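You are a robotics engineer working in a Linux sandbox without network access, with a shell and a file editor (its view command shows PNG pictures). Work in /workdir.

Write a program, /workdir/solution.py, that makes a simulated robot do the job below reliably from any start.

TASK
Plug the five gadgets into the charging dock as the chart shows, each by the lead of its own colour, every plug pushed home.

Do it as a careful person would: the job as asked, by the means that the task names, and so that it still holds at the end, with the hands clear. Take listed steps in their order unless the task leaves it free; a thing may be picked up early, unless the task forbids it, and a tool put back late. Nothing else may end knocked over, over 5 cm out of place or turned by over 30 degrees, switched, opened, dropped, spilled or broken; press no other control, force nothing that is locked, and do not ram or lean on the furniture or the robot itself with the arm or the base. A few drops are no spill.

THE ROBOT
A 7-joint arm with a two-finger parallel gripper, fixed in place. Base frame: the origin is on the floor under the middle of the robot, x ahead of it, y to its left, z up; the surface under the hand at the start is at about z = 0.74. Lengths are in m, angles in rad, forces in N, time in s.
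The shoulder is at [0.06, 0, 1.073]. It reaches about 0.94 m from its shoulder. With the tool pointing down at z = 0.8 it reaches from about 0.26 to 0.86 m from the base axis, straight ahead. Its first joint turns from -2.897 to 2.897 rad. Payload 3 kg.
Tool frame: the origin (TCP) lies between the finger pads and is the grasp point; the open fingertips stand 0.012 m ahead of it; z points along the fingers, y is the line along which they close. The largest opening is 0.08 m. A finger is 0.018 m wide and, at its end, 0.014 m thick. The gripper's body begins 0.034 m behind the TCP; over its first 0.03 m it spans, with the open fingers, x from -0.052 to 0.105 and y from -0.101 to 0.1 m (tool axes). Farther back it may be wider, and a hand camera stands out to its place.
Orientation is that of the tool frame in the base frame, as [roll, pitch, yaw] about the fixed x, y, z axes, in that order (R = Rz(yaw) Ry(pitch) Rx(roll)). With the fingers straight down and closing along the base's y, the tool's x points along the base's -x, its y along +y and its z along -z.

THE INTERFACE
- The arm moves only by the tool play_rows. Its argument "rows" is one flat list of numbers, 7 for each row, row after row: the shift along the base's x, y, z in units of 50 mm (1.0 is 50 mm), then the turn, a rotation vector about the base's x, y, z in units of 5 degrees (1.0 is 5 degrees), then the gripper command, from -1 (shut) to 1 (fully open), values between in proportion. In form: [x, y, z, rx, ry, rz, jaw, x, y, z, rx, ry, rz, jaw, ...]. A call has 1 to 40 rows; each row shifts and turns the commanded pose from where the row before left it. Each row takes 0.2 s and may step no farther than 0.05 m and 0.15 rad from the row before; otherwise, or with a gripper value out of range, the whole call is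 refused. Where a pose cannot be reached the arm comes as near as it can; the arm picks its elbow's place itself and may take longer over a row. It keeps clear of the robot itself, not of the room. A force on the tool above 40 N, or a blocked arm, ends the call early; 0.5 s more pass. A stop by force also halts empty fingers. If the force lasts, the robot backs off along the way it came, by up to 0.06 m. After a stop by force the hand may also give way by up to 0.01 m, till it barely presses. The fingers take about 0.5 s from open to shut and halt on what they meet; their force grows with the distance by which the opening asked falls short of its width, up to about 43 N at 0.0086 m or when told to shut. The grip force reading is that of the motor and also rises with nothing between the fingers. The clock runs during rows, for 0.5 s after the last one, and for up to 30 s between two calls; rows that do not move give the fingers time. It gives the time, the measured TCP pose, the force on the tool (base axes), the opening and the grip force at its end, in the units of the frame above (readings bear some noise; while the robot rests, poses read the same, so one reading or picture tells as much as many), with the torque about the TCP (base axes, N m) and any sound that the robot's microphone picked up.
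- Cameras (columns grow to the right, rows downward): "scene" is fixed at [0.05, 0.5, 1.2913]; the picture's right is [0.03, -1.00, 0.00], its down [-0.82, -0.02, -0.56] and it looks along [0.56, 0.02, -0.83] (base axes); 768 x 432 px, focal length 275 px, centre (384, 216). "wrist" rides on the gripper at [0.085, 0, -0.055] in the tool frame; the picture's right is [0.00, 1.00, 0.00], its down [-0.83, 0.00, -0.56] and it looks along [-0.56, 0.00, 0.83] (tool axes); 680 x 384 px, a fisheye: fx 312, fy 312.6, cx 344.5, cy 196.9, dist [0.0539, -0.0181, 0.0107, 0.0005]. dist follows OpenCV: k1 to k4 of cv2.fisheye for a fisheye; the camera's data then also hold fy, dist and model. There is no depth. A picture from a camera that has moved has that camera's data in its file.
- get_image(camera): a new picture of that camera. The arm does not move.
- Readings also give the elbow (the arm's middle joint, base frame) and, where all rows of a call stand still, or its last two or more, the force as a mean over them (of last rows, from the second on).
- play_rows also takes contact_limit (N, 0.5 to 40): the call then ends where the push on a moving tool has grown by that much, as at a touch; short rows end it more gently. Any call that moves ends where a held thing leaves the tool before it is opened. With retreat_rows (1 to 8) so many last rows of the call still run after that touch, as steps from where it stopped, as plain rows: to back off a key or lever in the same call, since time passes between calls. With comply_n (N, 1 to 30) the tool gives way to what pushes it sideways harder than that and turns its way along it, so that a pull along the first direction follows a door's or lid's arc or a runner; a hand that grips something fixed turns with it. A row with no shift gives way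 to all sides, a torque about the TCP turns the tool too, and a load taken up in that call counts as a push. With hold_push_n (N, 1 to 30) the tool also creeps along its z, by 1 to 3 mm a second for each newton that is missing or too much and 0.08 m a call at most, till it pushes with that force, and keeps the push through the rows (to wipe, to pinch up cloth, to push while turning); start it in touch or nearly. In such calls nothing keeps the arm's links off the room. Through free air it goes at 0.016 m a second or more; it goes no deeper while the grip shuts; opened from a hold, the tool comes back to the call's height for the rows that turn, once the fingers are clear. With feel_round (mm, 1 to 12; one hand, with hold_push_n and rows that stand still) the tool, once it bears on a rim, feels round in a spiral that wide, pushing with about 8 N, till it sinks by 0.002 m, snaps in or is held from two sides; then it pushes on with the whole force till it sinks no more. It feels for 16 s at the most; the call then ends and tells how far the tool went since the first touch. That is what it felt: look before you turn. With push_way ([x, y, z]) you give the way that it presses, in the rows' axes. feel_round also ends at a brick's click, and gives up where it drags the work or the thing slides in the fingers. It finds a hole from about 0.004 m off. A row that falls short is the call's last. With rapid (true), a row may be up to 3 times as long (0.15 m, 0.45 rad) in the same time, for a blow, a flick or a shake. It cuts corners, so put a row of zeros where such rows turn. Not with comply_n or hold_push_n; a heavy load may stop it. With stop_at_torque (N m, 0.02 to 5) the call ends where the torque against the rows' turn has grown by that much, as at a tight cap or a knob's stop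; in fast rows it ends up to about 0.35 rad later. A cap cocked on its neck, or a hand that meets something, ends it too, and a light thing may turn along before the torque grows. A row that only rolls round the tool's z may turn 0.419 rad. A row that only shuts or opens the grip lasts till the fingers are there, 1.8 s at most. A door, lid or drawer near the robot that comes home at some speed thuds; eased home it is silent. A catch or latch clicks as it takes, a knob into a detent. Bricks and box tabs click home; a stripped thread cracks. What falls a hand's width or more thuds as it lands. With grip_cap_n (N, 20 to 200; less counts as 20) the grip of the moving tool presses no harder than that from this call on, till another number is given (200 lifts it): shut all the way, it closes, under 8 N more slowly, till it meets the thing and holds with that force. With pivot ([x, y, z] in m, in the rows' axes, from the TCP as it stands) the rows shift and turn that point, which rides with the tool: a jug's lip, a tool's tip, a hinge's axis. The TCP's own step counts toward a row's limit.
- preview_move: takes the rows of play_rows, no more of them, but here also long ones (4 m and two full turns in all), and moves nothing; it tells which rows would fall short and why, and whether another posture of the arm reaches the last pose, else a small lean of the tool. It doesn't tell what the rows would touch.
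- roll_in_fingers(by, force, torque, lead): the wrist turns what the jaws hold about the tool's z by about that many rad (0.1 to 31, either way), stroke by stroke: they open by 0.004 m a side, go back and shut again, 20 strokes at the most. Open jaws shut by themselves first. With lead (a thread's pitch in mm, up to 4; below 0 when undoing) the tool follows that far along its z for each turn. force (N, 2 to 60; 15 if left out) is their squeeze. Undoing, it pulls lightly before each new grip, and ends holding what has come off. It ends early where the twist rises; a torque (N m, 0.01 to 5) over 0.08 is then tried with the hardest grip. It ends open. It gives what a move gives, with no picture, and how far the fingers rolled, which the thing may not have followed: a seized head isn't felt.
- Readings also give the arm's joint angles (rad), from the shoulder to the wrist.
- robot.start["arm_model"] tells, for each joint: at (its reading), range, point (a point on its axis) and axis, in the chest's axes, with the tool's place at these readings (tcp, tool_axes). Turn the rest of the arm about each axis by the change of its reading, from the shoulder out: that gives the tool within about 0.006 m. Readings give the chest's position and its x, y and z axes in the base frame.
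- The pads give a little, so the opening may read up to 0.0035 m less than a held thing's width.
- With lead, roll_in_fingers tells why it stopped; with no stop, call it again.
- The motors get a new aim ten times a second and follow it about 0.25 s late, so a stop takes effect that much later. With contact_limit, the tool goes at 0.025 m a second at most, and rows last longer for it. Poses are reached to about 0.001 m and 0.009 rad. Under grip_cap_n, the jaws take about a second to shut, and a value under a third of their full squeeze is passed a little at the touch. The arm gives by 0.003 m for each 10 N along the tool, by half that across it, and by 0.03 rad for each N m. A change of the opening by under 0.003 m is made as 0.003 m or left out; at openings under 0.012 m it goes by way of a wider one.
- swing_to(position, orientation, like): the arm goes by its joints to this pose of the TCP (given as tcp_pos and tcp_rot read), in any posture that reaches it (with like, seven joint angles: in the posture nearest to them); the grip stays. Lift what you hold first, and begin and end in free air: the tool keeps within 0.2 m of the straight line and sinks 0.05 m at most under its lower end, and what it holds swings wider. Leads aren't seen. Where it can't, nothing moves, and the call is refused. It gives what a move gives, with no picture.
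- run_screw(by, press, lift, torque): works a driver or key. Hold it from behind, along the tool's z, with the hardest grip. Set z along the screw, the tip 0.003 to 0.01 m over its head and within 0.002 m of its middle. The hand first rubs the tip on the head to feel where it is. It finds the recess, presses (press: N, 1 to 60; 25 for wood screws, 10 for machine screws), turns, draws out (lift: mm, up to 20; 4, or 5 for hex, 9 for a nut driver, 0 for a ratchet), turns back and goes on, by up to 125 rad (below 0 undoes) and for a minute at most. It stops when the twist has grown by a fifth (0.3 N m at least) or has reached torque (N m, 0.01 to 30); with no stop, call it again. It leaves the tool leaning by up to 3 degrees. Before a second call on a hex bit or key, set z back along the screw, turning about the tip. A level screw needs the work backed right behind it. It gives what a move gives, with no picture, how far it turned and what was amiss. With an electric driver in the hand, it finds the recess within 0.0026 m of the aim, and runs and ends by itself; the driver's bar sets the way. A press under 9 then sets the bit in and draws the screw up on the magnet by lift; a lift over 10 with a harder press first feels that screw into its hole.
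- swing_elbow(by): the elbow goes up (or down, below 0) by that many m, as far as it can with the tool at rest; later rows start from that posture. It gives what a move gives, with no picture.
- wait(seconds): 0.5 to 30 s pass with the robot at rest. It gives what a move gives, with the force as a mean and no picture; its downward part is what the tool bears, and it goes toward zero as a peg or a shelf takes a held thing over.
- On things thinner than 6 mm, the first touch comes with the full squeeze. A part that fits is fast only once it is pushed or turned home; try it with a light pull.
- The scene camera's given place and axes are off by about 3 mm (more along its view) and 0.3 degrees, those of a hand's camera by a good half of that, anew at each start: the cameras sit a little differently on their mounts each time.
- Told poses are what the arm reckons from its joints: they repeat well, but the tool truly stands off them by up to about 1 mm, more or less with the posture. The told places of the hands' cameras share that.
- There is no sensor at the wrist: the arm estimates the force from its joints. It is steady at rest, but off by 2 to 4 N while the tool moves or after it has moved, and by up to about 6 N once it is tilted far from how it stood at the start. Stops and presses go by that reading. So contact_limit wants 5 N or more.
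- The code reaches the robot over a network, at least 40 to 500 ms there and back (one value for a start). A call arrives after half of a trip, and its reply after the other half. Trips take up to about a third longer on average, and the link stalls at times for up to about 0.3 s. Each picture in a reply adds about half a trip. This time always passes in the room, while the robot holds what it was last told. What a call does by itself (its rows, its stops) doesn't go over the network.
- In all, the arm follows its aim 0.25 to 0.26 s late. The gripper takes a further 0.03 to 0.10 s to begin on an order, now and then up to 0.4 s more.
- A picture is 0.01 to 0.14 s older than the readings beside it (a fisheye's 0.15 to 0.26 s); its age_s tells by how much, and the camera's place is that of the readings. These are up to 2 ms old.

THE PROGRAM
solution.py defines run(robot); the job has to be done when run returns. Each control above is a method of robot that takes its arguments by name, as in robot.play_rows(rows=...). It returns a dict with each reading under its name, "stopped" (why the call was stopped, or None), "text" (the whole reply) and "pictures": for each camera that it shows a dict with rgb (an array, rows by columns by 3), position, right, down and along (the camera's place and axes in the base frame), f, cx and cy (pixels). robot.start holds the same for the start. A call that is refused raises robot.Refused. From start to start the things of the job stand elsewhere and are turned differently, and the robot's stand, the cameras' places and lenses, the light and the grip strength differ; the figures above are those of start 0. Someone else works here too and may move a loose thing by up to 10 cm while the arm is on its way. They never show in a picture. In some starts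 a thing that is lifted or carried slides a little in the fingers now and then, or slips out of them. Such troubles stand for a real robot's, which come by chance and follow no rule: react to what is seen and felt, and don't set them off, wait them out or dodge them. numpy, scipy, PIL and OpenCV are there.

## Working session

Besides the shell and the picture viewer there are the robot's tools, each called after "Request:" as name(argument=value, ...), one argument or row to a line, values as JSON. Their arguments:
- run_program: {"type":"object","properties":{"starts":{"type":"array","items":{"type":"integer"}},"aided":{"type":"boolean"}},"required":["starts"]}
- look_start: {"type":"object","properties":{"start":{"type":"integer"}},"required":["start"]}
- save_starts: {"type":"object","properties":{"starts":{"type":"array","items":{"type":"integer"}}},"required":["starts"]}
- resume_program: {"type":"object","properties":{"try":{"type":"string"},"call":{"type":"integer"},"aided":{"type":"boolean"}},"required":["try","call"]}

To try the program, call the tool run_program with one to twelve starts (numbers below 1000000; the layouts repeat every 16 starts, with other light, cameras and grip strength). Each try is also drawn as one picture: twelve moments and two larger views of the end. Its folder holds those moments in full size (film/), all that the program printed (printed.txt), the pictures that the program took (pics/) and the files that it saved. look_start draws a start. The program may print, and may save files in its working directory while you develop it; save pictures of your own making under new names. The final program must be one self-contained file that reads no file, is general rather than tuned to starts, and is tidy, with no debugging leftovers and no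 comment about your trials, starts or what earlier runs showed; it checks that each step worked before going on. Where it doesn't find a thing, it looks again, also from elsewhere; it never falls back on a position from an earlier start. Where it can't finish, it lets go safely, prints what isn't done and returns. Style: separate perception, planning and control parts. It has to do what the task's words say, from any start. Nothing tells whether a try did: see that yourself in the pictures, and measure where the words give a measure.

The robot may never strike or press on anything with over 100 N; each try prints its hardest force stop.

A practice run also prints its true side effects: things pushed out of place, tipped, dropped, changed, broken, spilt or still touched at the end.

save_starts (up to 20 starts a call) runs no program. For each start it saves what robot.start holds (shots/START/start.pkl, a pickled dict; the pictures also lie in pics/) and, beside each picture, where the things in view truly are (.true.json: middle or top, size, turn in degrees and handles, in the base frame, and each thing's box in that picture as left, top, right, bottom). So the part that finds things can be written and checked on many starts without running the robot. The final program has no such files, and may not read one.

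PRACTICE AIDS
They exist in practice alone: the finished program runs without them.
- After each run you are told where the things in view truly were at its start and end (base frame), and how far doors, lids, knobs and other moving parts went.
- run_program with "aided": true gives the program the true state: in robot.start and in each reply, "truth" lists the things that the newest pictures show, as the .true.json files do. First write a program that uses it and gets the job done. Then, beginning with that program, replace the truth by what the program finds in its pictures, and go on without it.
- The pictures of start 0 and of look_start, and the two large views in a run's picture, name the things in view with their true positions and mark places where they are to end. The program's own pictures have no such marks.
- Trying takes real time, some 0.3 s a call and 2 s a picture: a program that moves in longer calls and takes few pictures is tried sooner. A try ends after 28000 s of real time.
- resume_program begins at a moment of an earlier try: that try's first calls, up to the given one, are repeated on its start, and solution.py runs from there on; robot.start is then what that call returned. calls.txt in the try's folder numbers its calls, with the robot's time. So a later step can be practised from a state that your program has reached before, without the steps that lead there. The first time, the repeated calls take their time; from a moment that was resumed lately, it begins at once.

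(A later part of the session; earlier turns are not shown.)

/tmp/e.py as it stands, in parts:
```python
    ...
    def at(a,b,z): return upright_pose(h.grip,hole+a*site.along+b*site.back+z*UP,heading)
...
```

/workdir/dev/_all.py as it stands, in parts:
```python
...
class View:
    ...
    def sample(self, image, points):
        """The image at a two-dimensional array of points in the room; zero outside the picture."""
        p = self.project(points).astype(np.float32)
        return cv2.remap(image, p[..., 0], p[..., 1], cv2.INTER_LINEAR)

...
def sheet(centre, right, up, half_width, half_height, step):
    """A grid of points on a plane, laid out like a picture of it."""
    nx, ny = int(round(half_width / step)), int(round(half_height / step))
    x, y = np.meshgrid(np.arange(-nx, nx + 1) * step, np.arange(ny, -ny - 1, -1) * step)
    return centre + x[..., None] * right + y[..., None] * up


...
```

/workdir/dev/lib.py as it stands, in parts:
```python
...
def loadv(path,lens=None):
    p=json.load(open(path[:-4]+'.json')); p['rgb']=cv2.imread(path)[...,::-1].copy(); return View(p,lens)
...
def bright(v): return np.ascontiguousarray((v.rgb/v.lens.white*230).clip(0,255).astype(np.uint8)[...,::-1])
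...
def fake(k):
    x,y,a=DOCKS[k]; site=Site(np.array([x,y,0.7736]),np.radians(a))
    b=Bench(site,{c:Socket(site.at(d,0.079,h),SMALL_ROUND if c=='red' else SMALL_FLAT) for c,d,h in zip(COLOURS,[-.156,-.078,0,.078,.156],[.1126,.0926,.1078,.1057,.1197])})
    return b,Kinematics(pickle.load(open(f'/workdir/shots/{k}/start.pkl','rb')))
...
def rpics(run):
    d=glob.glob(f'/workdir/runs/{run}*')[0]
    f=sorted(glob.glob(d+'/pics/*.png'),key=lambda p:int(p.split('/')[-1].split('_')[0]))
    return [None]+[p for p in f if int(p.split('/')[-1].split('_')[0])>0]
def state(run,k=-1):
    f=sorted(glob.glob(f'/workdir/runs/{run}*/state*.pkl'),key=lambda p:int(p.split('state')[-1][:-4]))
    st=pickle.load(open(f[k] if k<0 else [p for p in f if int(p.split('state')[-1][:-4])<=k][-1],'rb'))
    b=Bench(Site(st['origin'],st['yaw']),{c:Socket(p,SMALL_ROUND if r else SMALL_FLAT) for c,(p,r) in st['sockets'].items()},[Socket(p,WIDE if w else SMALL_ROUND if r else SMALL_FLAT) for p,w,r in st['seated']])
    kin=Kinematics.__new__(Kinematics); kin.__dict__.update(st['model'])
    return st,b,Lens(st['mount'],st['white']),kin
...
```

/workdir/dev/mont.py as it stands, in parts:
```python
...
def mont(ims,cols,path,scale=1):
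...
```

```bash
cd /workdir; ls dev runs | head -120; cat dev/build.py dev/d1.py dev/exp.py dev/lib.py dev/xh.py dev/ed.py dev/last.py dev/lg
```

```text
dev:
_all.py
a.png
b.png
base.py
build.py
cal0.npy
col.py
cols.pkl
d1.py
dock16.pkl
e1.py
e10.py
e11.py
e12.py
e13.py
e14.py
e15.py
e16.py
e2.py
e3.py
e4.py
e5.py
e6.py
e7.py
e8.py
e9.py
ed.py
exp.py
geo.py
kin.py
last.py
lg
lib.py
m1.py
m2.py
m3.py
m4.py
m5.py
m6.py
mont.py
sc0.png
sc1.png
sc2.png
sc3.png
st1.py
st2.py
t1.py
t10.py
t11.py
t12.py
t13.py
t14.py
t15.py
t16.py
t17.py
t18.py
t19.py
t2.py
t20.py
t21.py
t22.py
t23.py
t24.py
t25.py
t26.py
t3.py
t4.py
t5.py
t6.py
t7.py
t8.py
t9.py
wr0.png
wr1.png
wr2.png
wr3.png
x1.py
x2.py
x3.py
xh.py
zoom.py

runs:
002_start0
003_start0
004_start0
005_start0
006_start0
007_start16
008_start0
009_start0
010_start0
011_start10
012_start10
013_start0
014_start0
015_start0
016_start0
017_start0
018_start0
019_start0
020_start0
020_start1
020_start10
020_start11
020_start2
020_start3
020_start4
020_start5
020_start6
020_start7
020_start8
020_start9
021_start0
021_start13
021_start4
021_start5
022_start10
022_start11
"""build.py            -> clean solution;  build.py N [state.pkl] -> with dev harness"""
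import glob,sys,base64,re
src=''.join(open(f).read() for f in sorted(glob.glob('/workdir/src/[a-y]_*.py')))
if len(sys.argv)>1:
    extra=open('/workdir/dev/d1.py').read()+'NPLUGS=%s\n'%sys.argv[1]
    extra+='STATE=%r\n'%(base64.b64encode(open(glob.glob(sys.argv[2])[0],'rb').read()) if len(sys.argv)>2 else None)
    src=src.rstrip()+'\n\n\n'+extra
else:
    src=re.sub(r'(?m)^ *note\(.*\n','',src).rstrip()+'\n'
compile(src,'solution.py','exec')
open('/workdir/solution.py','w').write(src)
import pickle,base64,traceback
np.set_printoptions(precision=1,suppress=True,linewidth=200)
DEV={'calls':0,'job':None,'truth':None,'log':open('log.txt','w'),'pic':0}
def _f(a):
    j=DEV['job']
    if isinstance(a,Plug):
        k=('W' if a.shape==WIDE else 'r' if a.shape==SMALL_ROUND else 'c' if a.shape==CORD else 's')+('E' if a.on_edge else '')
        if np.linalg.norm(a.centre)<0.1: return '%s a=%.1f yaw=%.1f hold%s tip%s m%.2f'%(k,hold_angle(a),np.degrees(a.axis[1]),a.hold*1000,a.tip*1000,a.misfit)
        s=j.bench.site; return '%s %s hd%.0f p%.0f m%.2f'%(k,s.local(a.centre)*1000,np.degrees(np.arctan2(a.axis@s.along,-a.axis@s.back)),np.degrees(a.axis[2]),a.misfit)
    if isinstance(a,np.ndarray): return str(a*1000 if np.abs(a).max()<0.2 else a)
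    if isinstance(a,(float,np.floating)): return '%.1fmm'%(a*1000) if abs(a)<0.05 else '%.2f'%a
    return str(a)
def note(*a):
    DEV['log'].write('[%d t%.0f p%d] '%(DEV['calls'],DEV.get('t',0),DEV['pic'])+' '.join(_f(x) for x in a)+'\n'); DEV['log'].flush()
    if a[0]=='JAM': DEV['job'].robot.get_image(camera='wrist')
class Spy:
    def __init__(s,r): s.r=r; s.start=r.start; s.Refused=r.Refused
    def __getattr__(s,n):
        def f(**k):
            o=getattr(s.r,n)(**k); DEV['calls']+=1; DEV['t']=o.get('time',DEV.get('t',0)); DEV['pic']+=n=='get_image'
            if n=='get_image' and o.get('truth') and DEV.get('h') and DEV['h'].grip is not None:
                h=DEV['h']; nm=('wide ' if h.grip.shape==WIDE else 'small ')+h.colour+' plug'
                for t in o['truth']:
                    if t['name']==nm: note('   truth hold~',(np.array(t['centre'])-h.arm.position)@h.arm.axes,'site',h.bench.site.local(np.array(t['centre']))*1000,'tilt',t['tilt'],'yaw',t['yaw'],'lean',tool_lean(h.arm.axes),'foot',t['foot_top_z'])
            if o.get('stopped') and not (k.get('contact_limit',99)<8): note('STOP',o['stopped'][:100],o['wrist_force'])
            if 'out of reach' in (o.get('text') or ''): note('SHORT',[l for l in o['text'].split('\n') if 'reach' in l],o['joint angles'])
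            if 'thud' in (o.get('text') or ''): note('THUD')
            return o
        return f
_hi=Handling.__init__
def _h(s,*a): _hi(s,*a); DEV['h']=s
Handling.__init__=_h
_g=Handling.give_up
def _gu(s):
    r=s.arm.robot; r.get_image(camera='wrist'); r.get_image(camera='scene'); _g(s)
Handling.give_up=_gu
def save(job):
    pickle.dump((job.bench.site.origin,job.bench.site.yaw,job.arm.lens.mount,job.arm.lens.white),open('cal.pkl','wb'))
    pickle.dump(dict(calls=DEV['calls'],origin=job.bench.site.origin,yaw=job.bench.site.yaw,mount=job.arm.lens.mount,white=job.arm.lens.white,chart=job.chart,camera=job.arm.camera,
      sockets={c:(s.place,s.shape==SMALL_ROUND) for c,s in job.bench.sockets.items()},seated=[(s.place,s.shape==WIDE,s.shape==SMALL_ROUND) for s in job.bench.seated],model=job.arm.kinematics.__dict__),open('state%d.pkl'%DEV['calls'],'wb'))
def load(robot):
    st=pickle.loads(base64.b64decode(STATE)); DEV['calls']=st['calls']
    Kinematics.__init__=lambda s,start: s.__dict__.update(st['model'])
    robot.start=robot.wait(seconds=0.5); robot.start['pictures']=robot.get_image(camera='wrist')['pictures']; job=DEV['job']=Job(robot)
    job.arm.camera=st.get('camera',job.arm.camera)
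    job.arm.lens=Lens(st['mount'],st['white']); job.chart=st['chart']; job.arm.set_jaws(job.arm.opening)
    job.bench=Bench(Site(st['origin'],st['yaw']),{c:Socket(p,SMALL_ROUND if r else SMALL_FLAT) for c,(p,r) in st['sockets'].items()},
        [Socket(p,WIDE if w else SMALL_ROUND if r else SMALL_FLAT) for p,w,r in st['seated']])
    job.survey=lambda:None
    return job
_pn=Job.plug_in_next
def _p(job):
    save(job); DEV['n']=DEV.get('n',0)+1
    if DEV['n']>NPLUGS: raise Setback('dev limit')
    _pn(job)
Job.plug_in_next=_p
def run(robot):
    robot=Spy(robot)
    job=DEV['job']=load(robot) if STATE else Job(robot)
    try: job.do()
    except Exception:
        note(traceback.format_exc()); print('CRASH',traceback.format_exc()[-300:])
    if job.bench: save(job); print('seated',len(job.bench.seated),'attempts',DEV.get('n'))
"""exp.py stateglob file : harness + experiment(job) from file"""
import sys,subprocess
subprocess.run(['python3','build.py','1',sys.argv[1]],check=True)
open('/workdir/solution.py','a').write('\n'+open(sys.argv[2]).read()+'''
def run(robot):
    robot=Spy(robot); job=load(robot)
    try: experiment(job)
    except Exception: note(traceback.format_exc()); print('CRASH')
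''')
import sys,glob,json,pickle,cv2,numpy as np,os
from mont import mont
np.set_printoptions(precision=4,suppress=True,linewidth=200)
_src=''.join(open(f).read() for f in sorted(glob.glob('/workdir/src/[a-y]_*.py')))
open('/workdir/dev/_all.py','w').write(_src)
from _all import *
def loadv(path,lens=None):
    p=json.load(open(path[:-4]+'.json')); p['rgb']=cv2.imread(path)[...,::-1].copy(); return View(p,lens)
def pics(run,cam='wrist'): return sorted(glob.glob(glob.glob(f'/workdir/runs/{run}*')[0]+f'/pics/*_{cam}.png'),key=lambda p:int(p.split('/')[-1].split('_')[0]))
PAL={'red':(0,0,255),'green':(0,255,0),'blue':(255,60,0),'pink':(255,100,255),'yellow':(0,255,255)}
def colmap(v):
    o=np.repeat((v.light*60)[...,None],3,2)
    for k,c in PAL.items(): m=v.colour(k)[...,None]; o=o*(1-m)+m*np.array(c)
    return o.clip(0,255).astype(np.uint8)
def bright(v): return np.ascontiguousarray((v.rgb/v.lens.white*230).clip(0,255).astype(np.uint8)[...,::-1])
def draw(im,v,plug,col=(255,255,255),k=1):
    for part in plug.parts():
        h=cv2.convexHull((v.project(part)*k*16+(k-1)*8).astype(np.int32)); cv2.polylines(im,[h],True,col,1,cv2.LINE_AA,4)
def crop(v,plug,size=0.07,out=220,im=None,plugs=None):
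    c=v.project(plug.centre); s=size/2*v.focal[0]/np.linalg.norm(plug.centre-v.place); k=out/2/s
    M=np.array([[k,0,out/2-k*c[0]],[0,k,out/2-k*c[1]]]); o=cv2.warpAffine(bright(v) if im is None else im,M,(out,out),flags=cv2.INTER_CUBIC)
    for pl in ([plug] if plugs is None else plugs):
      for part in pl.parts():
        h=cv2.convexHull(((v.project(part)*k+M[:,2])*16).astype(np.int32)); cv2.polylines(o,[h],True,(255,255,255),1,cv2.LINE_AA,4)
    return o
def name(s): return 'W' if s==WIDE else 'r' if s==SMALL_ROUND else 's'
def cal(r):
    o,y,m,w=pickle.load(open(glob.glob(f'/workdir/runs/{r}')[0]+'/cal.pkl','rb'))[:4]; return Site(o,y),Lens(m,w)
DOCKS={0:(0.473,0.501,-45),1:(0.367,0.535,-45),2:(0.402,0.57,-45),3:(0.474,0.571,-45),7:(0.508,0.465,-45),9:(0.508,0.536,-45),10:(0.367,0.466,-45),13:(0.472,0.361,-45),15:(0.638,-0.08,-90)}
def fake(k):
    x,y,a=DOCKS[k]; site=Site(np.array([x,y,0.7736]),np.radians(a))
    b=Bench(site,{c:Socket(site.at(d,0.079,h),SMALL_ROUND if c=='red' else SMALL_FLAT) for c,d,h in zip(COLOURS,[-.156,-.078,0,.078,.156],[.1126,.0926,.1078,.1057,.1197])})
    return b,Kinematics(pickle.load(open(f'/workdir/shots/{k}/start.pkl','rb')))
def fakegrip(shape,a,edge=False):
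    ax=np.array([np.sin(np.radians(a)),0,np.cos(np.radians(a))]); y=np.array([0,-1.,0])
    return Plug(shape,np.array([-0.0068,0,0.0096])+HOLD_BEHIND*ax,np.column_stack([ax,y,np.cross(ax,y)]),edge)
import re
def rpics(run):
    d=glob.glob(f'/workdir/runs/{run}*')[0]
    f=sorted(glob.glob(d+'/pics/*.png'),key=lambda p:int(p.split('/')[-1].split('_')[0]))
    return [None]+[p for p in f if int(p.split('/')[-1].split('_')[0])>0]
def state(run,k=-1):
    f=sorted(glob.glob(f'/workdir/runs/{run}*/state*.pkl'),key=lambda p:int(p.split('state')[-1][:-4]))
    st=pickle.load(open(f[k] if k<0 else [p for p in f if int(p.split('state')[-1][:-4])<=k][-1],'rb'))
    b=Bench(Site(st['origin'],st['yaw']),{c:Socket(p,SMALL_ROUND if r else SMALL_FLAT) for c,(p,r) in st['sockets'].items()},[Socket(p,WIDE if w else SMALL_ROUND if r else SMALL_FLAT) for p,w,r in st['seated']])
    kin=Kinematics.__new__(Kinematics); kin.__dict__.update(st['model'])
    return st,b,Lens(st['mount'],st['white']),kin
def toolpose(v,st):
    c0,c1=st['camera']; axes=v.told_axes.T@c1; return v.told_place-axes@c0,axes
def mkgrip(kind,a,hold):
    shape={'W':WIDE,'s':SMALL_FLAT,'r':SMALL_ROUND}[kind[0]]
    ax=np.array([np.sin(np.radians(a)),0,np.cos(np.radians(a))]); y=np.array([0,-1.,0])
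    return Plug(shape,np.array(hold)/1000+HOLD_BEHIND*ax,np.column_stack([ax,y,np.cross(ax,y)]),kind.endswith('E'))
def events(run,what):
    col=None
    for l in open(glob.glob(f'/workdir/runs/{run}*')[0]+'/log.txt'):
        if m:=re.search(r'next (\w+)',l): col=m[1]
        if m:=re.match(r'\[(\d+) t\d+ p(\d+)\] (%s) (\w+) a=([-\d.]+) yaw=\S+ hold\[(.*?)\]'%what,l):
            yield int(m[1]),int(m[2]),m[3],col,mkgrip(m[4],float(m[5]),[float(x) for x in m[6].split()])
def mkgrip(kind,a,hold):
    shape={'W':WIDE,'s':SMALL_FLAT,'r':SMALL_ROUND}[kind[0]]
    ax=np.array([np.sin(np.radians(a)),0,np.cos(np.radians(a))]); y=np.array([0,-1.,0])
    return Plug(shape,np.array(hold)/1000+HOLD_BEHIND*ax,np.column_stack([ax,y,np.cross(ax,y)]),kind.endswith('E'))
def holding(job,colour,kind,a,hold):
    job.arm.set_jaws(0); g=mkgrip(kind,a,hold); socket=job.ends(colour)[0 if kind[0]=='W' else 1]
    h=Handling.__new__(Handling); h.__dict__.update(arm=job.arm,kinematics=job.arm.kinematics,bench=job.bench,views=[],room=Room(job.bench),table=job.bench.site.table,colour=colour,socket=socket,anchor=None,grip=g,doubt=np.array([0.0007,0.0005,0.04]))
    DEV['h']=h; return h
def sub(f,a,b,n=1):
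    f='/workdir/src/'+f; s=open(f).read(); assert s.count(a)>=1,(f,a); open(f,'w').write(s.replace(a,b) if n==0 else s.replace(a,b,n))
def between(f,a,b,new):
    f='/workdir/src/'+f; s=open(f).read(); i=s.index(a); j=s.index(b,i+1) if b else len(s); open(f,'w').write(s[:i]+new+s[j:])
"""last.py RUN COLS p1 p2 ...  (p = running number of get_image in the log, negative from the end)"""
import cv2,glob,numpy as np,sys
from mont import mont
run,cols,idx=sys.argv[1],int(sys.argv[2]),[int(v) for v in sys.argv[3:]]
d=glob.glob(f'/workdir/runs/{run}*')[0]
f=sorted(glob.glob(d+'/pics/*.png'),key=lambda p:int(p.split('/')[-1].split('_')[0]))
f=[p for p in f if int(p.split('/')[-1].split('_')[0])>0]
ims=[]
for k in idx:
    p=f[k] if k<0 else f[k-1]
    i=cv2.imread(p)
    if 'scene' in p: i=cv2.resize(i[90:320,200:608],(680,384),interpolation=cv2.INTER_CUBIC)
    i=np.clip(i*min(2.5,110/i.mean()),0,255).astype(np.uint8); cv2.putText(i,'p%d'%k,(5,20),0,0.6,(0,255,255),1); ims.append(i)
mont(ims,cols,'/workdir/dev/a.png')
#!/bin/bash
grep -v -e stroked -e "\] push" /workdir/runs/$1*/log.txt
```

```bash
cd /workdir; ls runs | tail -12; ls runs/040_start18 | head -40; ls shots | head -30
```

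```text
034_start0
035_start0
036_start0
037_start0
038_start0
039_start0
040_start17
040_start18
040_start19
040_start23
041_start18
042_start18
cal.pkl
calls.txt
film
film.png
log.txt
pics
printed.txt
solution.py
state1079.pkl
state1098.pkl
state111.pkl
state142.pkl
state197.pkl
state21.pkl
state241.pkl
state334.pkl
state390.pkl
state406.pkl
state463.pkl
state475.pkl
state506.pkl
state565.pkl
state608.pkl
state642.pkl
state653.pkl
state695.pkl
state753.pkl
state78.pkl
state802.pkl
state818.pkl
state834.pkl
state921.pkl
state941.pkl
state952.pkl
state962.pkl
state972.pkl
state982.pkl
state992.pkl
0
1
10
11
12
13
14
15
2
3
4
5
6
7
8
9
```

View /workdir/start0/pics/000_wrist.png

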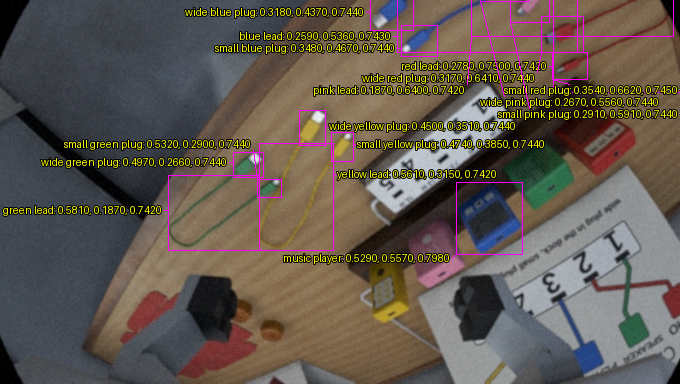

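```bash
cd /workdir/dev; cat mont.py; ls ../runs/040_start18/film; grep -h -e next -e SETBACK -e home -e JAM -e STOP ../runs/040_start18/log.txt | cut -c1-130 | head -70
```

```text
import sys,cv2,numpy as np
def mont(ims,cols,path,scale=1):
    h=max(i.shape[0] for i in ims);w=max(i.shape[1] for i in ims)
    rows=(len(ims)+cols-1)//cols
    M=np.zeros((rows*h,cols*w,3),np.uint8)
    for k,i in enumerate(ims):
        if i.ndim==2: i=np.dstack([i]*3)
        M[k//cols*h:k//cols*h+i.shape[0],k%cols*w:k%cols*w+i.shape[1]]=i
    if scale!=1: M=cv2.resize(M,None,fx=scale,fy=scale,interpolation=cv2.INTER_CUBIC if scale>1 else cv2.INTER_AREA)
    cv2.imwrite(path,M)
if __name__=='__main__':
    ims=[]
    for p in sys.argv[3:]:
        i=cv2.imread(p); cv2.putText(i,p.split('/')[-1][:-4],(3,12),0,0.45,(255,255,0),1); ims.append(i)
    mont(ims,int(sys.argv[1]),'/workdir/dev/a.png',float(sys.argv[2]))
00_0s.png
01_92s.png
02_160s.png
03_303s.png
04_552s.png
05_740s.png
06_980s.png
07_1086s.png
08_1400s.png
09_1626s.png
10_1663s.png
11_1822s.png
[27 t46 p7] next blue W [ -40.7 -142.6    4.3] hd86 p0 m0.05
[75 t132 p13] home 11.8mm 18.90 True
[86 t145 p15] next blue sE [-11.  -77.1   5.9] hd74 p-0 m0.08
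[107 t187 p19] SETBACK the plug has slid out of reach
[118 t201 p23] next blue sE [ -69.3 -110.4    5.9] hd34 p-1 m0.08
[138 t237 p27] SETBACK the plug is not seen in the fingers
[149 t251 p31] next pink W [-121.1 -175.3    4.2] hd88 p-0 m0.05
[189 t318 p36] JAM 7.0mm 26.90 [1.6 0.1]
[194 t324 p37] home 12.1mm 20.50 True
[205 t338 p39] next pink s [ -43.2 -136.6    4. ] hd34 p-0 m0.09
[237 t386 p45] SETBACK the plug keeps shifting between the fingers
[248 t400 p49] next pink s [  -2.5 -177.8    4. ] hd28 p-0 m0.08
[327 t517 p54] SETBACK the plug did not find the hole
[341 t541 p58] next red W [-201.2  -11.     4.2] hd124 p-0 m0.06
[383 t615 p63] JAM 10.0mm 29.30 [3.2 0.1]
[387 t621 p64] home 12.6mm 15.50 True
[397 t634 p66] next red r [-207.1   52.7    5.1] hd-177 p1 m0.10
[402 t658 p66] STOP stopped in row 9: the force on the tool changed by as much as was asked; the commanded pose now lies [-0.2, 0.
[402 t658 p66] SETBACK the plug had to be drawn out into the open first
[413 t670 p70] next red r [-224.1 -147.9    5.1] hd-117 p0 m0.12
[460 t748 p74] home 9.1mm 17.30 True
[471 t762 p76] next pink s [-17.1  51.4   4.5] hd97 p2 m0.25
[471 t762 p76] SETBACK the hand has no room round the plug
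[481 t790 p80] next blue sE [-53.3 -97.2   5.9] hd51 p-0 m0.10
[502 t836 p84] SETBACK the plug has slid out of reach
[513 t850 p88] next yellow W [144.7 -52.5   4.3] hd-114 p-0 m0.07
[558 t927 p93] JAM 9.9mm 30.20 [2.6 0.1]
[562 t933 p94] home 12.9mm 15.30 True
[572 t946 p96] next blue sE [ -93.8 -125.7    5.9] hd45 p-0 m0.08
[604 t1002 p102] SETBACK the plug keeps shifting between the fingers
[615 t1015 p106] next blue sE [-118.7 -145.9    5.9] hd26 p-0 m0.08
[635 t1053 p110] SETBACK there is no room to turn the plug
[649 t1076 p114] next pink s [104.6 -32.5   3.7] hd-79 p-2 m0.19
[649 t1076 p114] SETBACK the hand has no room round the plug
[659 t1095 p118] next blue sE [-156.3 -145.5    6. ] hd14 p-0 m0.09
[691 t1142 p124] SETBACK the plug keeps shifting between the fingers
[702 t1155 p128] next green W [ 152.3 -161.8    4.3] hd-15 p-0 m0.05
[750 t1241 p134] home 11.4mm 18.60 True
[760 t1254 p136] next green s [  76.9 -173.7    4. ] hd-10 p-0 m0.06
[799 t1318 p141] home 6.4mm 17.30 True
[809 t1331 p143] next yellow s [99.9 31.2  4.4] hd-174 p2 m0.20
[814 t1357 p143] SETBACK the plug had to be drawn out into the open first
[825 t1374 p147] next yellow s [116.2 -61.3   4.2] hd107 p1 m0.11
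[830 t1400 p147] SETBACK the plug had to be drawn out into the open first
[842 t1418 p151] next yellow s [ 138.  -176.1    4.1] hd107 p0 m0.19
[914 t1530 p156] SETBACK the plug did not find the hole
[928 t1555 p160] next yellow sE [169.8 -30.2   6. ] hd47 p0 m0.12
[937 t1574 p162] SETBACK the fingers missed the plug
[948 t1587 p166] next pink s [103.  -39.3   4. ] hd98 p-0 m0.17
[948 t1587 p166] SETBACK the hand has no room round the plug
[958 t1602 p170] next yellow sE [156.2  10.9   5.9] hd71 p0 m0.20
[958 t1602 p170] SETBACK the hand has no room round the plug
[968 t1620 p174] next pink s [103.1 -39.3   4.1] hd98 p0 m0.15
[968 t1620 p174] SETBACK the hand has no room round the plug
[978 t1635 p178] next pink s [103.2 -39.2   4.1] hd97 p0 m0.16
[978 t1635 p178] SETBACK the hand has no room round the plug
[988 t1653 p182] next yellow s [99.6 43.5  3.4] hd93 p-2 m0.28
[988 t1653 p182] SETBACK the hand has no room round the plug
[998 t1672 p186] next blue sE [-151.4 -154.     6. ] hd12 p-0 m0.08
[1076 t1785 p191] home 6.7mm 15.30 True
[1086 t1800 p193] next yellow s [100.4  42.7   3.4] hd99 p-2 m0.27
[1086 t1800 p193] SETBACK the hand has no room round the plug
```

```bash
cd /workdir/dev; cat > v1.py <<'E'
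from lib import *
import sys
ims=[]
for r in sys.argv[1:]:
    run,k=r.split(':'); st,b,lens,kin=state(run,int(k)); P=rpics(run)
    # picture numbers of table views after call k
    log=open(glob.glob(f'/workdir/runs/{run}*')[0]+'/log.txt').read().split('\n')
    l=[x for x in log if ' next ' in x and int(x[1:].split()[0])>=int(k)][0]; p=int(re.search(r' p(\d+)\]',l)[1])
    vs=[loadv(P[p-1],lens),loadv(P[p],lens)]
    grid=sheet(b.site.at(0,-0.04,0.003),b.site.along,b.site.back,0.45,0.2,0.0011)
    o=[v.sample(bright(v),grid) for v in vs]; d=np.argmin([np.linalg.norm(grid-v.place,axis=2) for v in vs],0)
    im=np.where(d[...,None]==0,o[0],o[1]).astype(np.uint8); cv2.putText(im,r,(5,20),0,0.6,(0,255,255),1); ims.append(im)
mont(ims,2,'a.png')
E
python3 v1.py 040_start17:21 040_start18:21 040_start19:21 040_start23:21
```

```text
(no output)
```

View /workdir/dev/a.png

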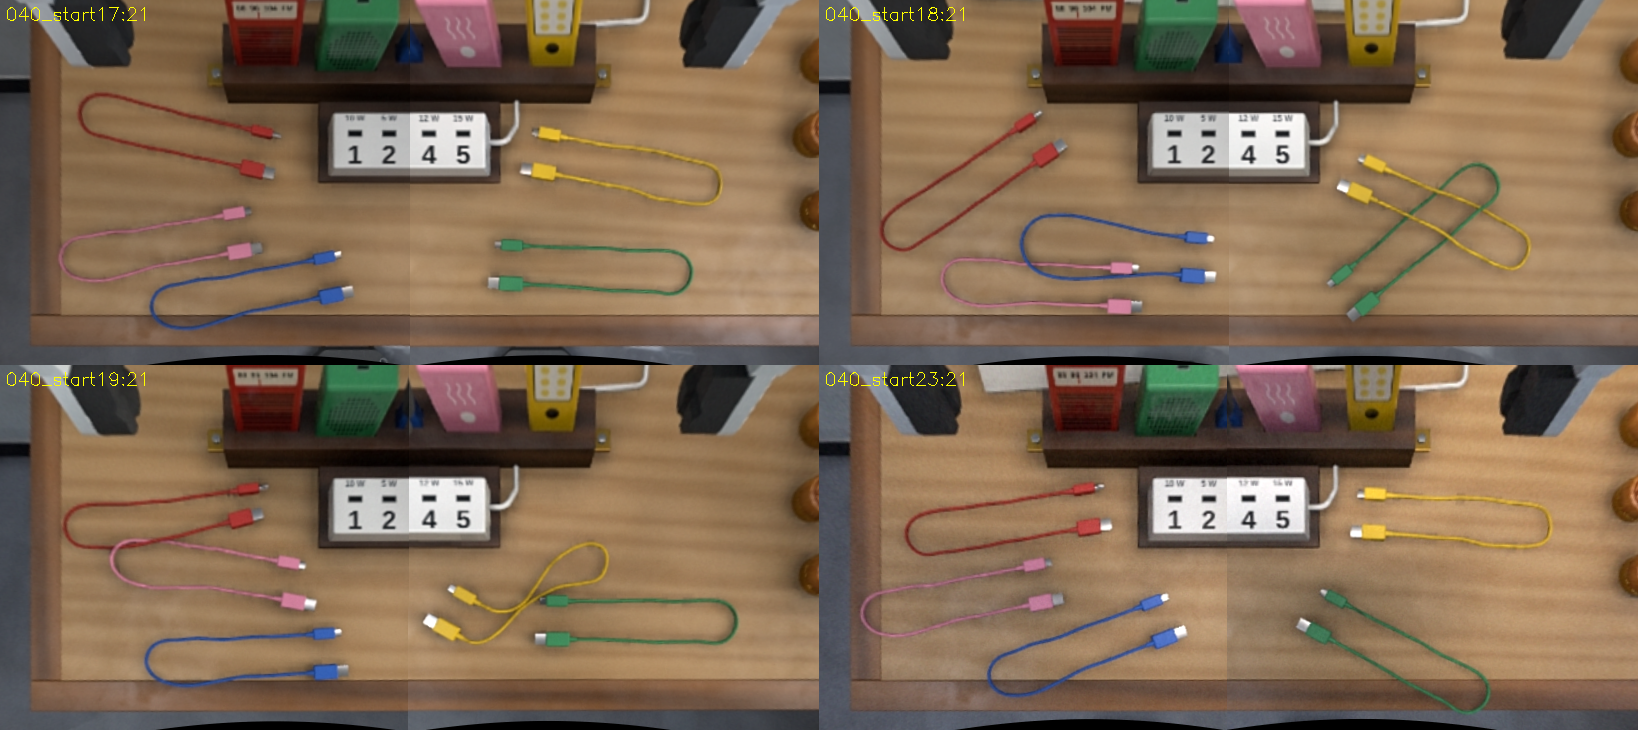

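```bash
cd /workdir/dev; for r in 17 19 23; do echo == $r; grep -h -e next -e SETBACK -e home ../runs/040_start$r/log.txt | cut -c1-90 | head -36; done
```

```text
== 17
[26 t46 p7] next green W [ 112.4 -151.3    4.3] hd-93 p-0 m0.05
[65 t116 p12] home 11.1mm 21.00 True
[76 t130 p14] next green sE [ -1.3 -45.3   6. ] hd-92 p0 m0.07
[76 t130 p14] SETBACK the hand has no room round the plug
[86 t147 p18] next green sE [ -0.9 -45.5   6. ] hd-91 p0 m0.08
[86 t147 p18] SETBACK the hand has no room round the plug
[96 t164 p22] next pink W [-186.5 -115.8    4.3] hd100 p0 m0.07
[165 t275 p27] SETBACK the plug did not find the hole
[179 t295 p31] next blue W [ -86.8 -164.3    4.3] hd101 p0 m0.05
[227 t376 p38] home 12.9mm 17.80 True
[238 t392 p40] next blue s [ -94.9 -121.9    4. ] hd97 p0 m0.07
[277 t462 p45] home 6.4mm 20.20 True
[287 t474 p47] next yellow W [148.4 -29.4   4.2] hd-101 p-1 m0.08
[295 t498 p48] SETBACK the plug had to be moved into the open first
[306 t512 p52] next pink W [ 75.4 -73.8   4.2] hd18 p-1 m0.08
[338 t571 p58] SETBACK the plug keeps shifting between the fingers
[349 t584 p62] next green sE [  2.1 -68.7   5.9] hd-82 p-0 m0.07
[352 t604 p62] SETBACK the plug had to be drawn out into the open first
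[364 t620 p66] next yellow W [132.5 -88.6   4.3] hd-104 p-0 m0.08
[403 t688 p71] home 10.8mm 20.20 True
[414 t702 p73] next yellow s [134.2  29.2   4.1] hd-151 p1 m0.12
[419 t725 p73] SETBACK the plug had to be drawn out into the open first
[430 t737 p77] next yellow s [ 161.6 -112.2    4. ] hd150 p-1 m0.13
[501 t855 p84] home 6.8mm 19.40 True
[512 t869 p86] next red W [-173.1  -26.6    4.3] hd76 p-0 m0.06
[515 t884 p86] SETBACK the fingers did not get down to the table
[526 t899 p90] next green sE [  3.2 -72.9   5.9] hd-78 p-0 m0.07
[529 t920 p90] SETBACK the plug had to be drawn out into the open first
[540 t933 p94] next red W [-172.8  -26.2    4.3] hd77 p-0 m0.07
[543 t950 p94] SETBACK the fingers did not get down to the table
[554 t965 p98] next green sE [  8.8 -85.5   5.9] hd-69 p-0 m0.07
[586 t1025 p104] SETBACK the plug keeps shifting between the fingers
[598 t1042 p108] next red W [-172.9  -26.2    4.3] hd77 p-0 m0.06
[601 t1058 p108] SETBACK the fingers did not get down to the table
[612 t1073 p112] next red W [-172.9  -25.8    4.3] hd76 p-0 m0.06
[615 t1088 p112] SETBACK the fingers did not get down to the table
== 19
[26 t45 p7] next green W [ 163.  -141.     4.3] hd-90 p0 m0.06
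[78 t132 p14] home 12.4mm 17.90 True
[88 t145 p16] next green s [162.2 -98.9   4.1] hd-91 p1 m0.08
[111 t178 p21] SETBACK the plug keeps shifting between the fingers
[122 t193 p25] next green s [122.3 -99.8   4. ] hd-74 p-0 m0.08
[130 t209 p27] SETBACK the fingers did not get down to the table
[141 t223 p31] next blue W [ -92.7 -176.9    4.3] hd94 p0 m0.05
[180 t287 p36] home 11.3mm 19.60 True
[191 t302 p38] next blue sE [-29.3 -95.8   5.9] hd52 p-0 m0.09
[199 t315 p40] SETBACK the fingers did not get down to the table
[210 t329 p44] next blue sE [-28.7 -95.7   5.9] hd52 p-0 m0.08
[218 t343 p46] SETBACK the fingers did not get down to the table
[229 t355 p50] next green s [122.1 -99.8   4. ] hd-74 p-0 m0.08
[250 t400 p54] SETBACK the plug has slid out of reach
[262 t415 p58] next blue sE [-28.2 -95.4   5.9] hd53 p-0 m0.08
[270 t436 p60] SETBACK the fingers did not get down to the table
[281 t448 p64] next pink W [-128.6  -99.9    4.3] hd79 p-0 m0.06
[321 t521 p69] home 11.8mm 18.20 True
[331 t533 p71] next pink s [-125.9  -68.5    4. ] hd26 p-0 m0.09
[357 t576 p76] SETBACK the plug has slid out of reach
[368 t590 p80] next pink s [-106.4 -124.1    4. ] hd43 p-0 m0.08
[394 t631 p85] SETBACK the plug has slid out of reach
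[405 t645 p89] next pink s [ -80.8 -140.6    4. ] hd61 p0 m0.07
[498 t782 p98] SETBACK the plug would not turn in the fingers
[512 t800 p102] next yellow W [-18.3 -78.5   4.3] hd-163 p-0 m0.07
[553 t890 p108] SETBACK nothing was touched
[568 t917 p112] next yellow WE [428.1 -66.3   8.7] hd155 p1 m0.13
[574 t935 p114] SETBACK the plug is no longer where it was
[586 t952 p118] next green s [  24.8 -112.1    3.8] hd-110 p-1 m0.05
[618 t1010 p124] SETBACK the plug keeps shifting between the fingers
[630 t1026 p128] next pink s [ -82.6 -151.8    4.1] hd72 p0 m0.09
[712 t1150 p134] home 8.2mm 24.10 True
[722 t1161 p136] next blue s [ -45.  -125.1    4. ] hd35 p-0 m0.07
[812 t1318 p145] SETBACK nothing was touched
[826 t1345 p149] next red WE [465.1  19.9   7.7] hd155 p-1 m0.12
[832 t1359 p151] SETBACK the plug is no longer where it was
== 23
[26 t46 p7] next green W [  99.8 -134.5    4.3] hd-117 p-0 m0.05
[65 t114 p12] home 11.8mm 20.50 True
[75 t126 p14] next green sE [ 51.  -99.1   5.9] hd-39 p-1 m0.08
[101 t169 p19] SETBACK the plug has slid out of reach
[112 t183 p23] next green sE [  73.3 -108.7    5.9] hd-50 p-0 m0.09
[138 t226 p28] SETBACK the plug has slid out of reach
[149 t241 p32] next pink W [-206.  -100.8    4.3] hd102 p-0 m0.06
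[189 t312 p37] home 11.7mm 20.30 True
[199 t325 p39] next pink s [-157.6  -42.8    3.9] hd-18 p-0 m0.08
[231 t382 p45] SETBACK the plug keeps shifting between the fingers
[242 t397 p49] next pink s [ -20.5 -167.     3.9] hd-47 p-0 m0.09
[326 t512 p57] SETBACK the plug would not turn in the fingers
[341 t530 p61] next blue W [ -71.6 -140.7    4.3] hd110 p0 m0.05
[380 t595 p66] home 12.1mm 18.30 True
[391 t610 p68] next blue s [-47.6 -92.5   4. ] hd41 p-0 m0.07
[400 t626 p70] SETBACK there is no room to lay the plug down
[413 t653 p74] next blue s [ -68.2 -104.5    4. ] hd20 p-0 m0.07
[439 t700 p79] SETBACK the plug has slid out of reach
[450 t712 p83] next red W [-153.8  -18.1    4.3] hd100 p-0 m0.05
[512 t813 p91] home 13.6mm 18.80 True
[522 t827 p93] next red r [-145.5   29.5    5.1] hd141 p0 m0.13
[527 t841 p94] SETBACK the fingers did not get down to the table
[538 t856 p98] next red r [-145.3   29.7    5.1] hd140 p0 m0.13
[543 t882 p98] SETBACK the plug had to be drawn out into the open first
[554 t894 p102] next yellow W [160.2 -24.4   4.3] hd-94 p-0 m0.10
[586 t951 p108] SETBACK the plug keeps shifting between the fingers
[597 t965 p112] next green sE [  99.1 -126.     5.9] hd-35 p-0 m0.08
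[623 t1009 p117] SETBACK the plug has slid out of reach
[635 t1026 p121] next pink s [ -34.5 -124.8    4. ] hd-27 p-0 m0.10
[650 t1054 p124] SETBACK the hand could not lean round the plug
[661 t1068 p128] next blue sE [ -96.5 -163.     5.9] hd-3 p-1 m0.06
[743 t1186 p134] SETBACK the plug did not find the hole
[758 t1216 p138] next red r [-187.5 -140.9    5. ] hd-139 p-0 m0.11
[791 t1276 p144] SETBACK the plug keeps shifting between the fingers
[803 t1292 p148] next yellow W [147.7 -85.7   4.4] hd-98 p0 m0.07
[854 t1372 p155] home 13.2mm 18.50 True
```

```bash
cd /workdir/dev; python3 last.py 040_start18 2 133 134 185 186 -2 -1; python3 - <<'E'
from lib import *
b,k=fake(0); print(k.limits)
E
```

```text
[[-2.8623  2.8623]
 [-1.7279  1.7279]
 [-2.8623  2.8623]
 [ 0.7     3.0369]
 [-2.8623  2.8623]
 [-0.576   3.1241]
 [-3.6477  2.0769]]
```

View /workdir/dev/a.png

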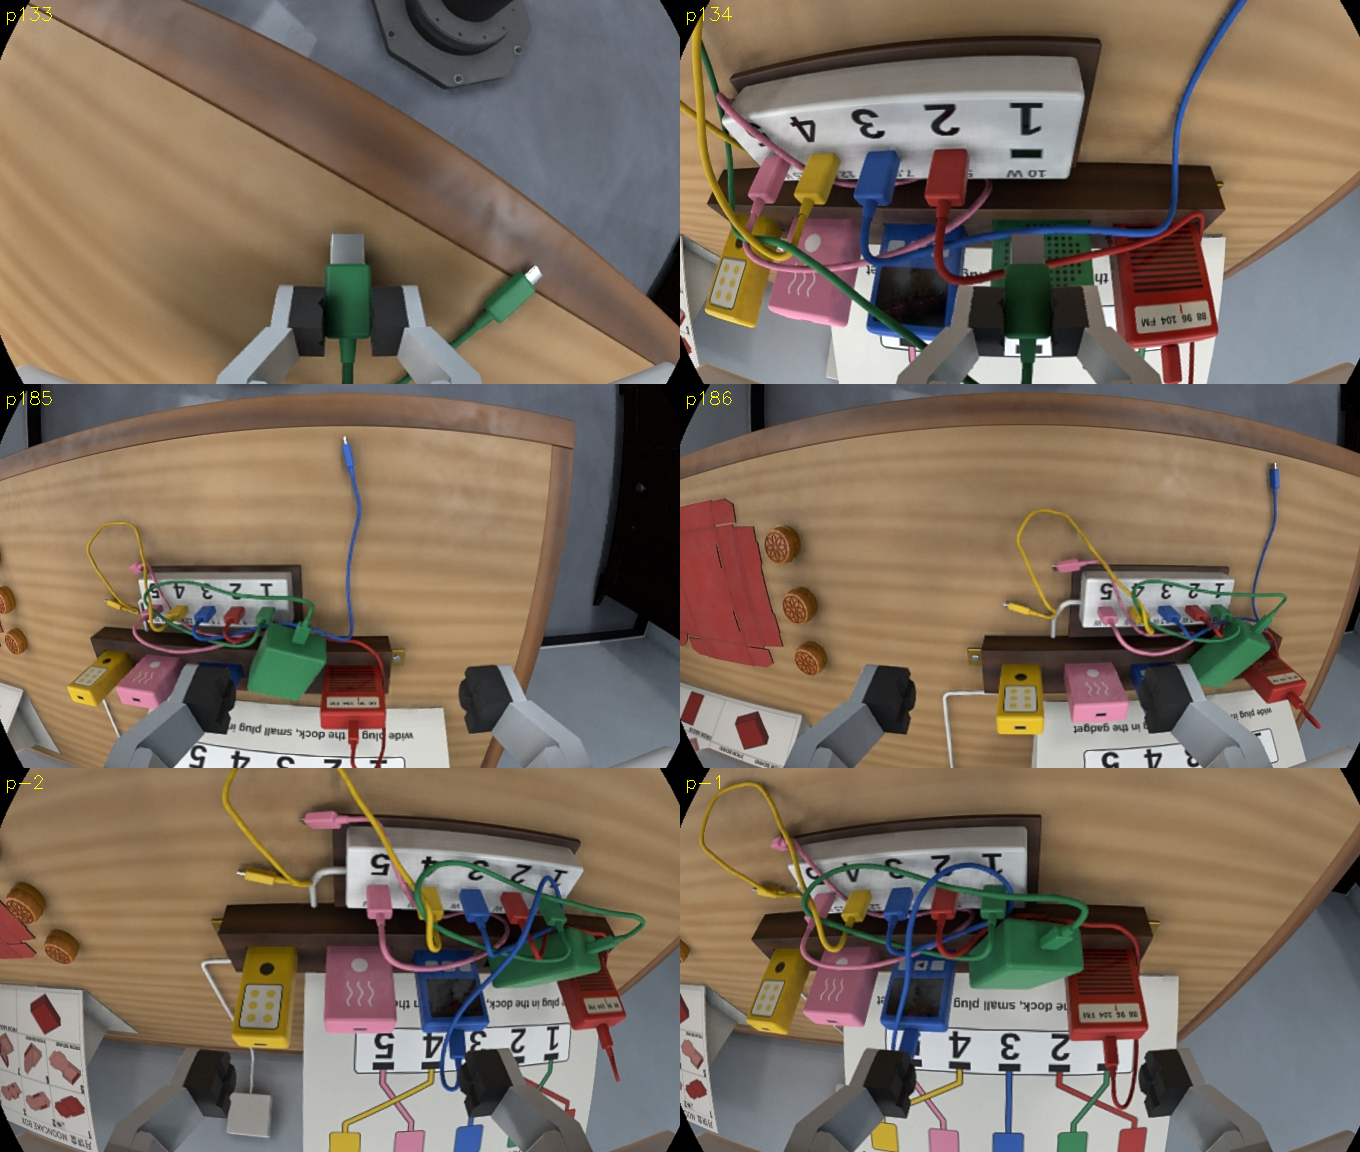

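```bash
cd /workdir/dev; for r in 17 19; do grep -h -B4 "did not get down" ../runs/040_start$r/log.txt | cut -c1-150 | head -24; done
```

```text
[501 t855 p84] push 6.8mm 19.40 True [ 0.1  0.2 -4.1] [-2.3 -3.7 21.1]
[501 t855 p84] home 6.8mm 19.40 True
[512 t869 p86] next red W [-173.1  -26.6    4.3] hd76 p-0 m0.06
[512 t869 p86] tow [-0.2 -0.   0. ] [-0.2 -0.1  0. ] 22
[515 t884 p86] SETBACK the fingers did not get down to the table
--
[528 t917 p90] rake [-0.1 -0.2  9.4]
[529 t920 p90] SETBACK the plug had to be drawn out into the open first
[540 t933 p94] next red W [-172.8  -26.2    4.3] hd77 p-0 m0.07
[540 t933 p94] tow [-0.2 -0.   0. ] [-0.2 -0.1  0. ] 23
[543 t950 p94] SETBACK the fingers did not get down to the table
--
[584 t1022 p104] along -10.2mm
[586 t1025 p104] SETBACK the plug keeps shifting between the fingers
[598 t1042 p108] next red W [-172.9  -26.2    4.3] hd77 p-0 m0.06
[598 t1042 p108] tow [-0.2 -0.   0. ] [-100. -150.   16.] 22
[601 t1058 p108] SETBACK the fingers did not get down to the table
[612 t1073 p112] next red W [-172.9  -25.8    4.3] hd76 p-0 m0.06
[612 t1073 p112] tow [-0.2 -0.   0. ] [-0.2 -0.1  0. ] 22
[615 t1088 p112] SETBACK the fingers did not get down to the table
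[109 t174 p21] along -12.8mm
[111 t178 p21] SETBACK the plug keeps shifting between the fingers
[122 t193 p25] next green s [122.3 -99.8   4. ] hd-74 p-0 m0.08
[128 t204 p27] over s [ 122.4 -100.     4. ] hd-73 p0 m0.06 False 0.12 37.1mm
[130 t209 p27] SETBACK the fingers did not get down to the table
--
[180 t287 p36] push 11.3mm 19.60 True [-0.1  0.5 -7. ] [-1.7 -3.4 18.7]
[180 t287 p36] home 11.3mm 19.60 True
[191 t302 p38] next blue sE [-29.3 -95.8   5.9] hd52 p-0 m0.09
[197 t311 p40] over sE [-28.3 -95.7   6. ] hd51 p0 m0.09 False 0.27 28.9mm
[199 t315 p40] SETBACK the fingers did not get down to the table
[210 t329 p44] next blue sE [-28.7 -95.7   5.9] hd52 p-0 m0.08
[216 t338 p46] over sE [-28.5 -95.7   6. ] hd51 p0 m0.08 False 0.11 28.9mm
[218 t343 p46] SETBACK the fingers did not get down to the table
--
[249 t398 p54] along -16.6mm
[250 t400 p54] SETBACK the plug has slid out of reach
[262 t415 p58] next blue sE [-28.2 -95.4   5.9] hd53 p-0 m0.08
[268 t431 p60] over sE [-27.7 -95.1   7.1] hd54 p-6 m0.08 False -11.2mm 37.1mm
[270 t436 p60] SETBACK the fingers did not get down to the table
```

```bash
cd /workdir/dev; python3 last.py 040_start19 2 28 29 41 42 36 37; grep -n -A3 "^19[5-9]" ../runs/040_start19/calls.txt | cut -c1-250 | head -12
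```

```text
195:195 309.9 s play_rows
196:196 310.8 s play_rows
197:197 310.9 s get_image
198:198 312.9 s play_rows
199:199 315.0 s play_rows
200-200 315.1 s get_image
201-201 315.3 s get_image
202-202 316.9 s play_rows
```

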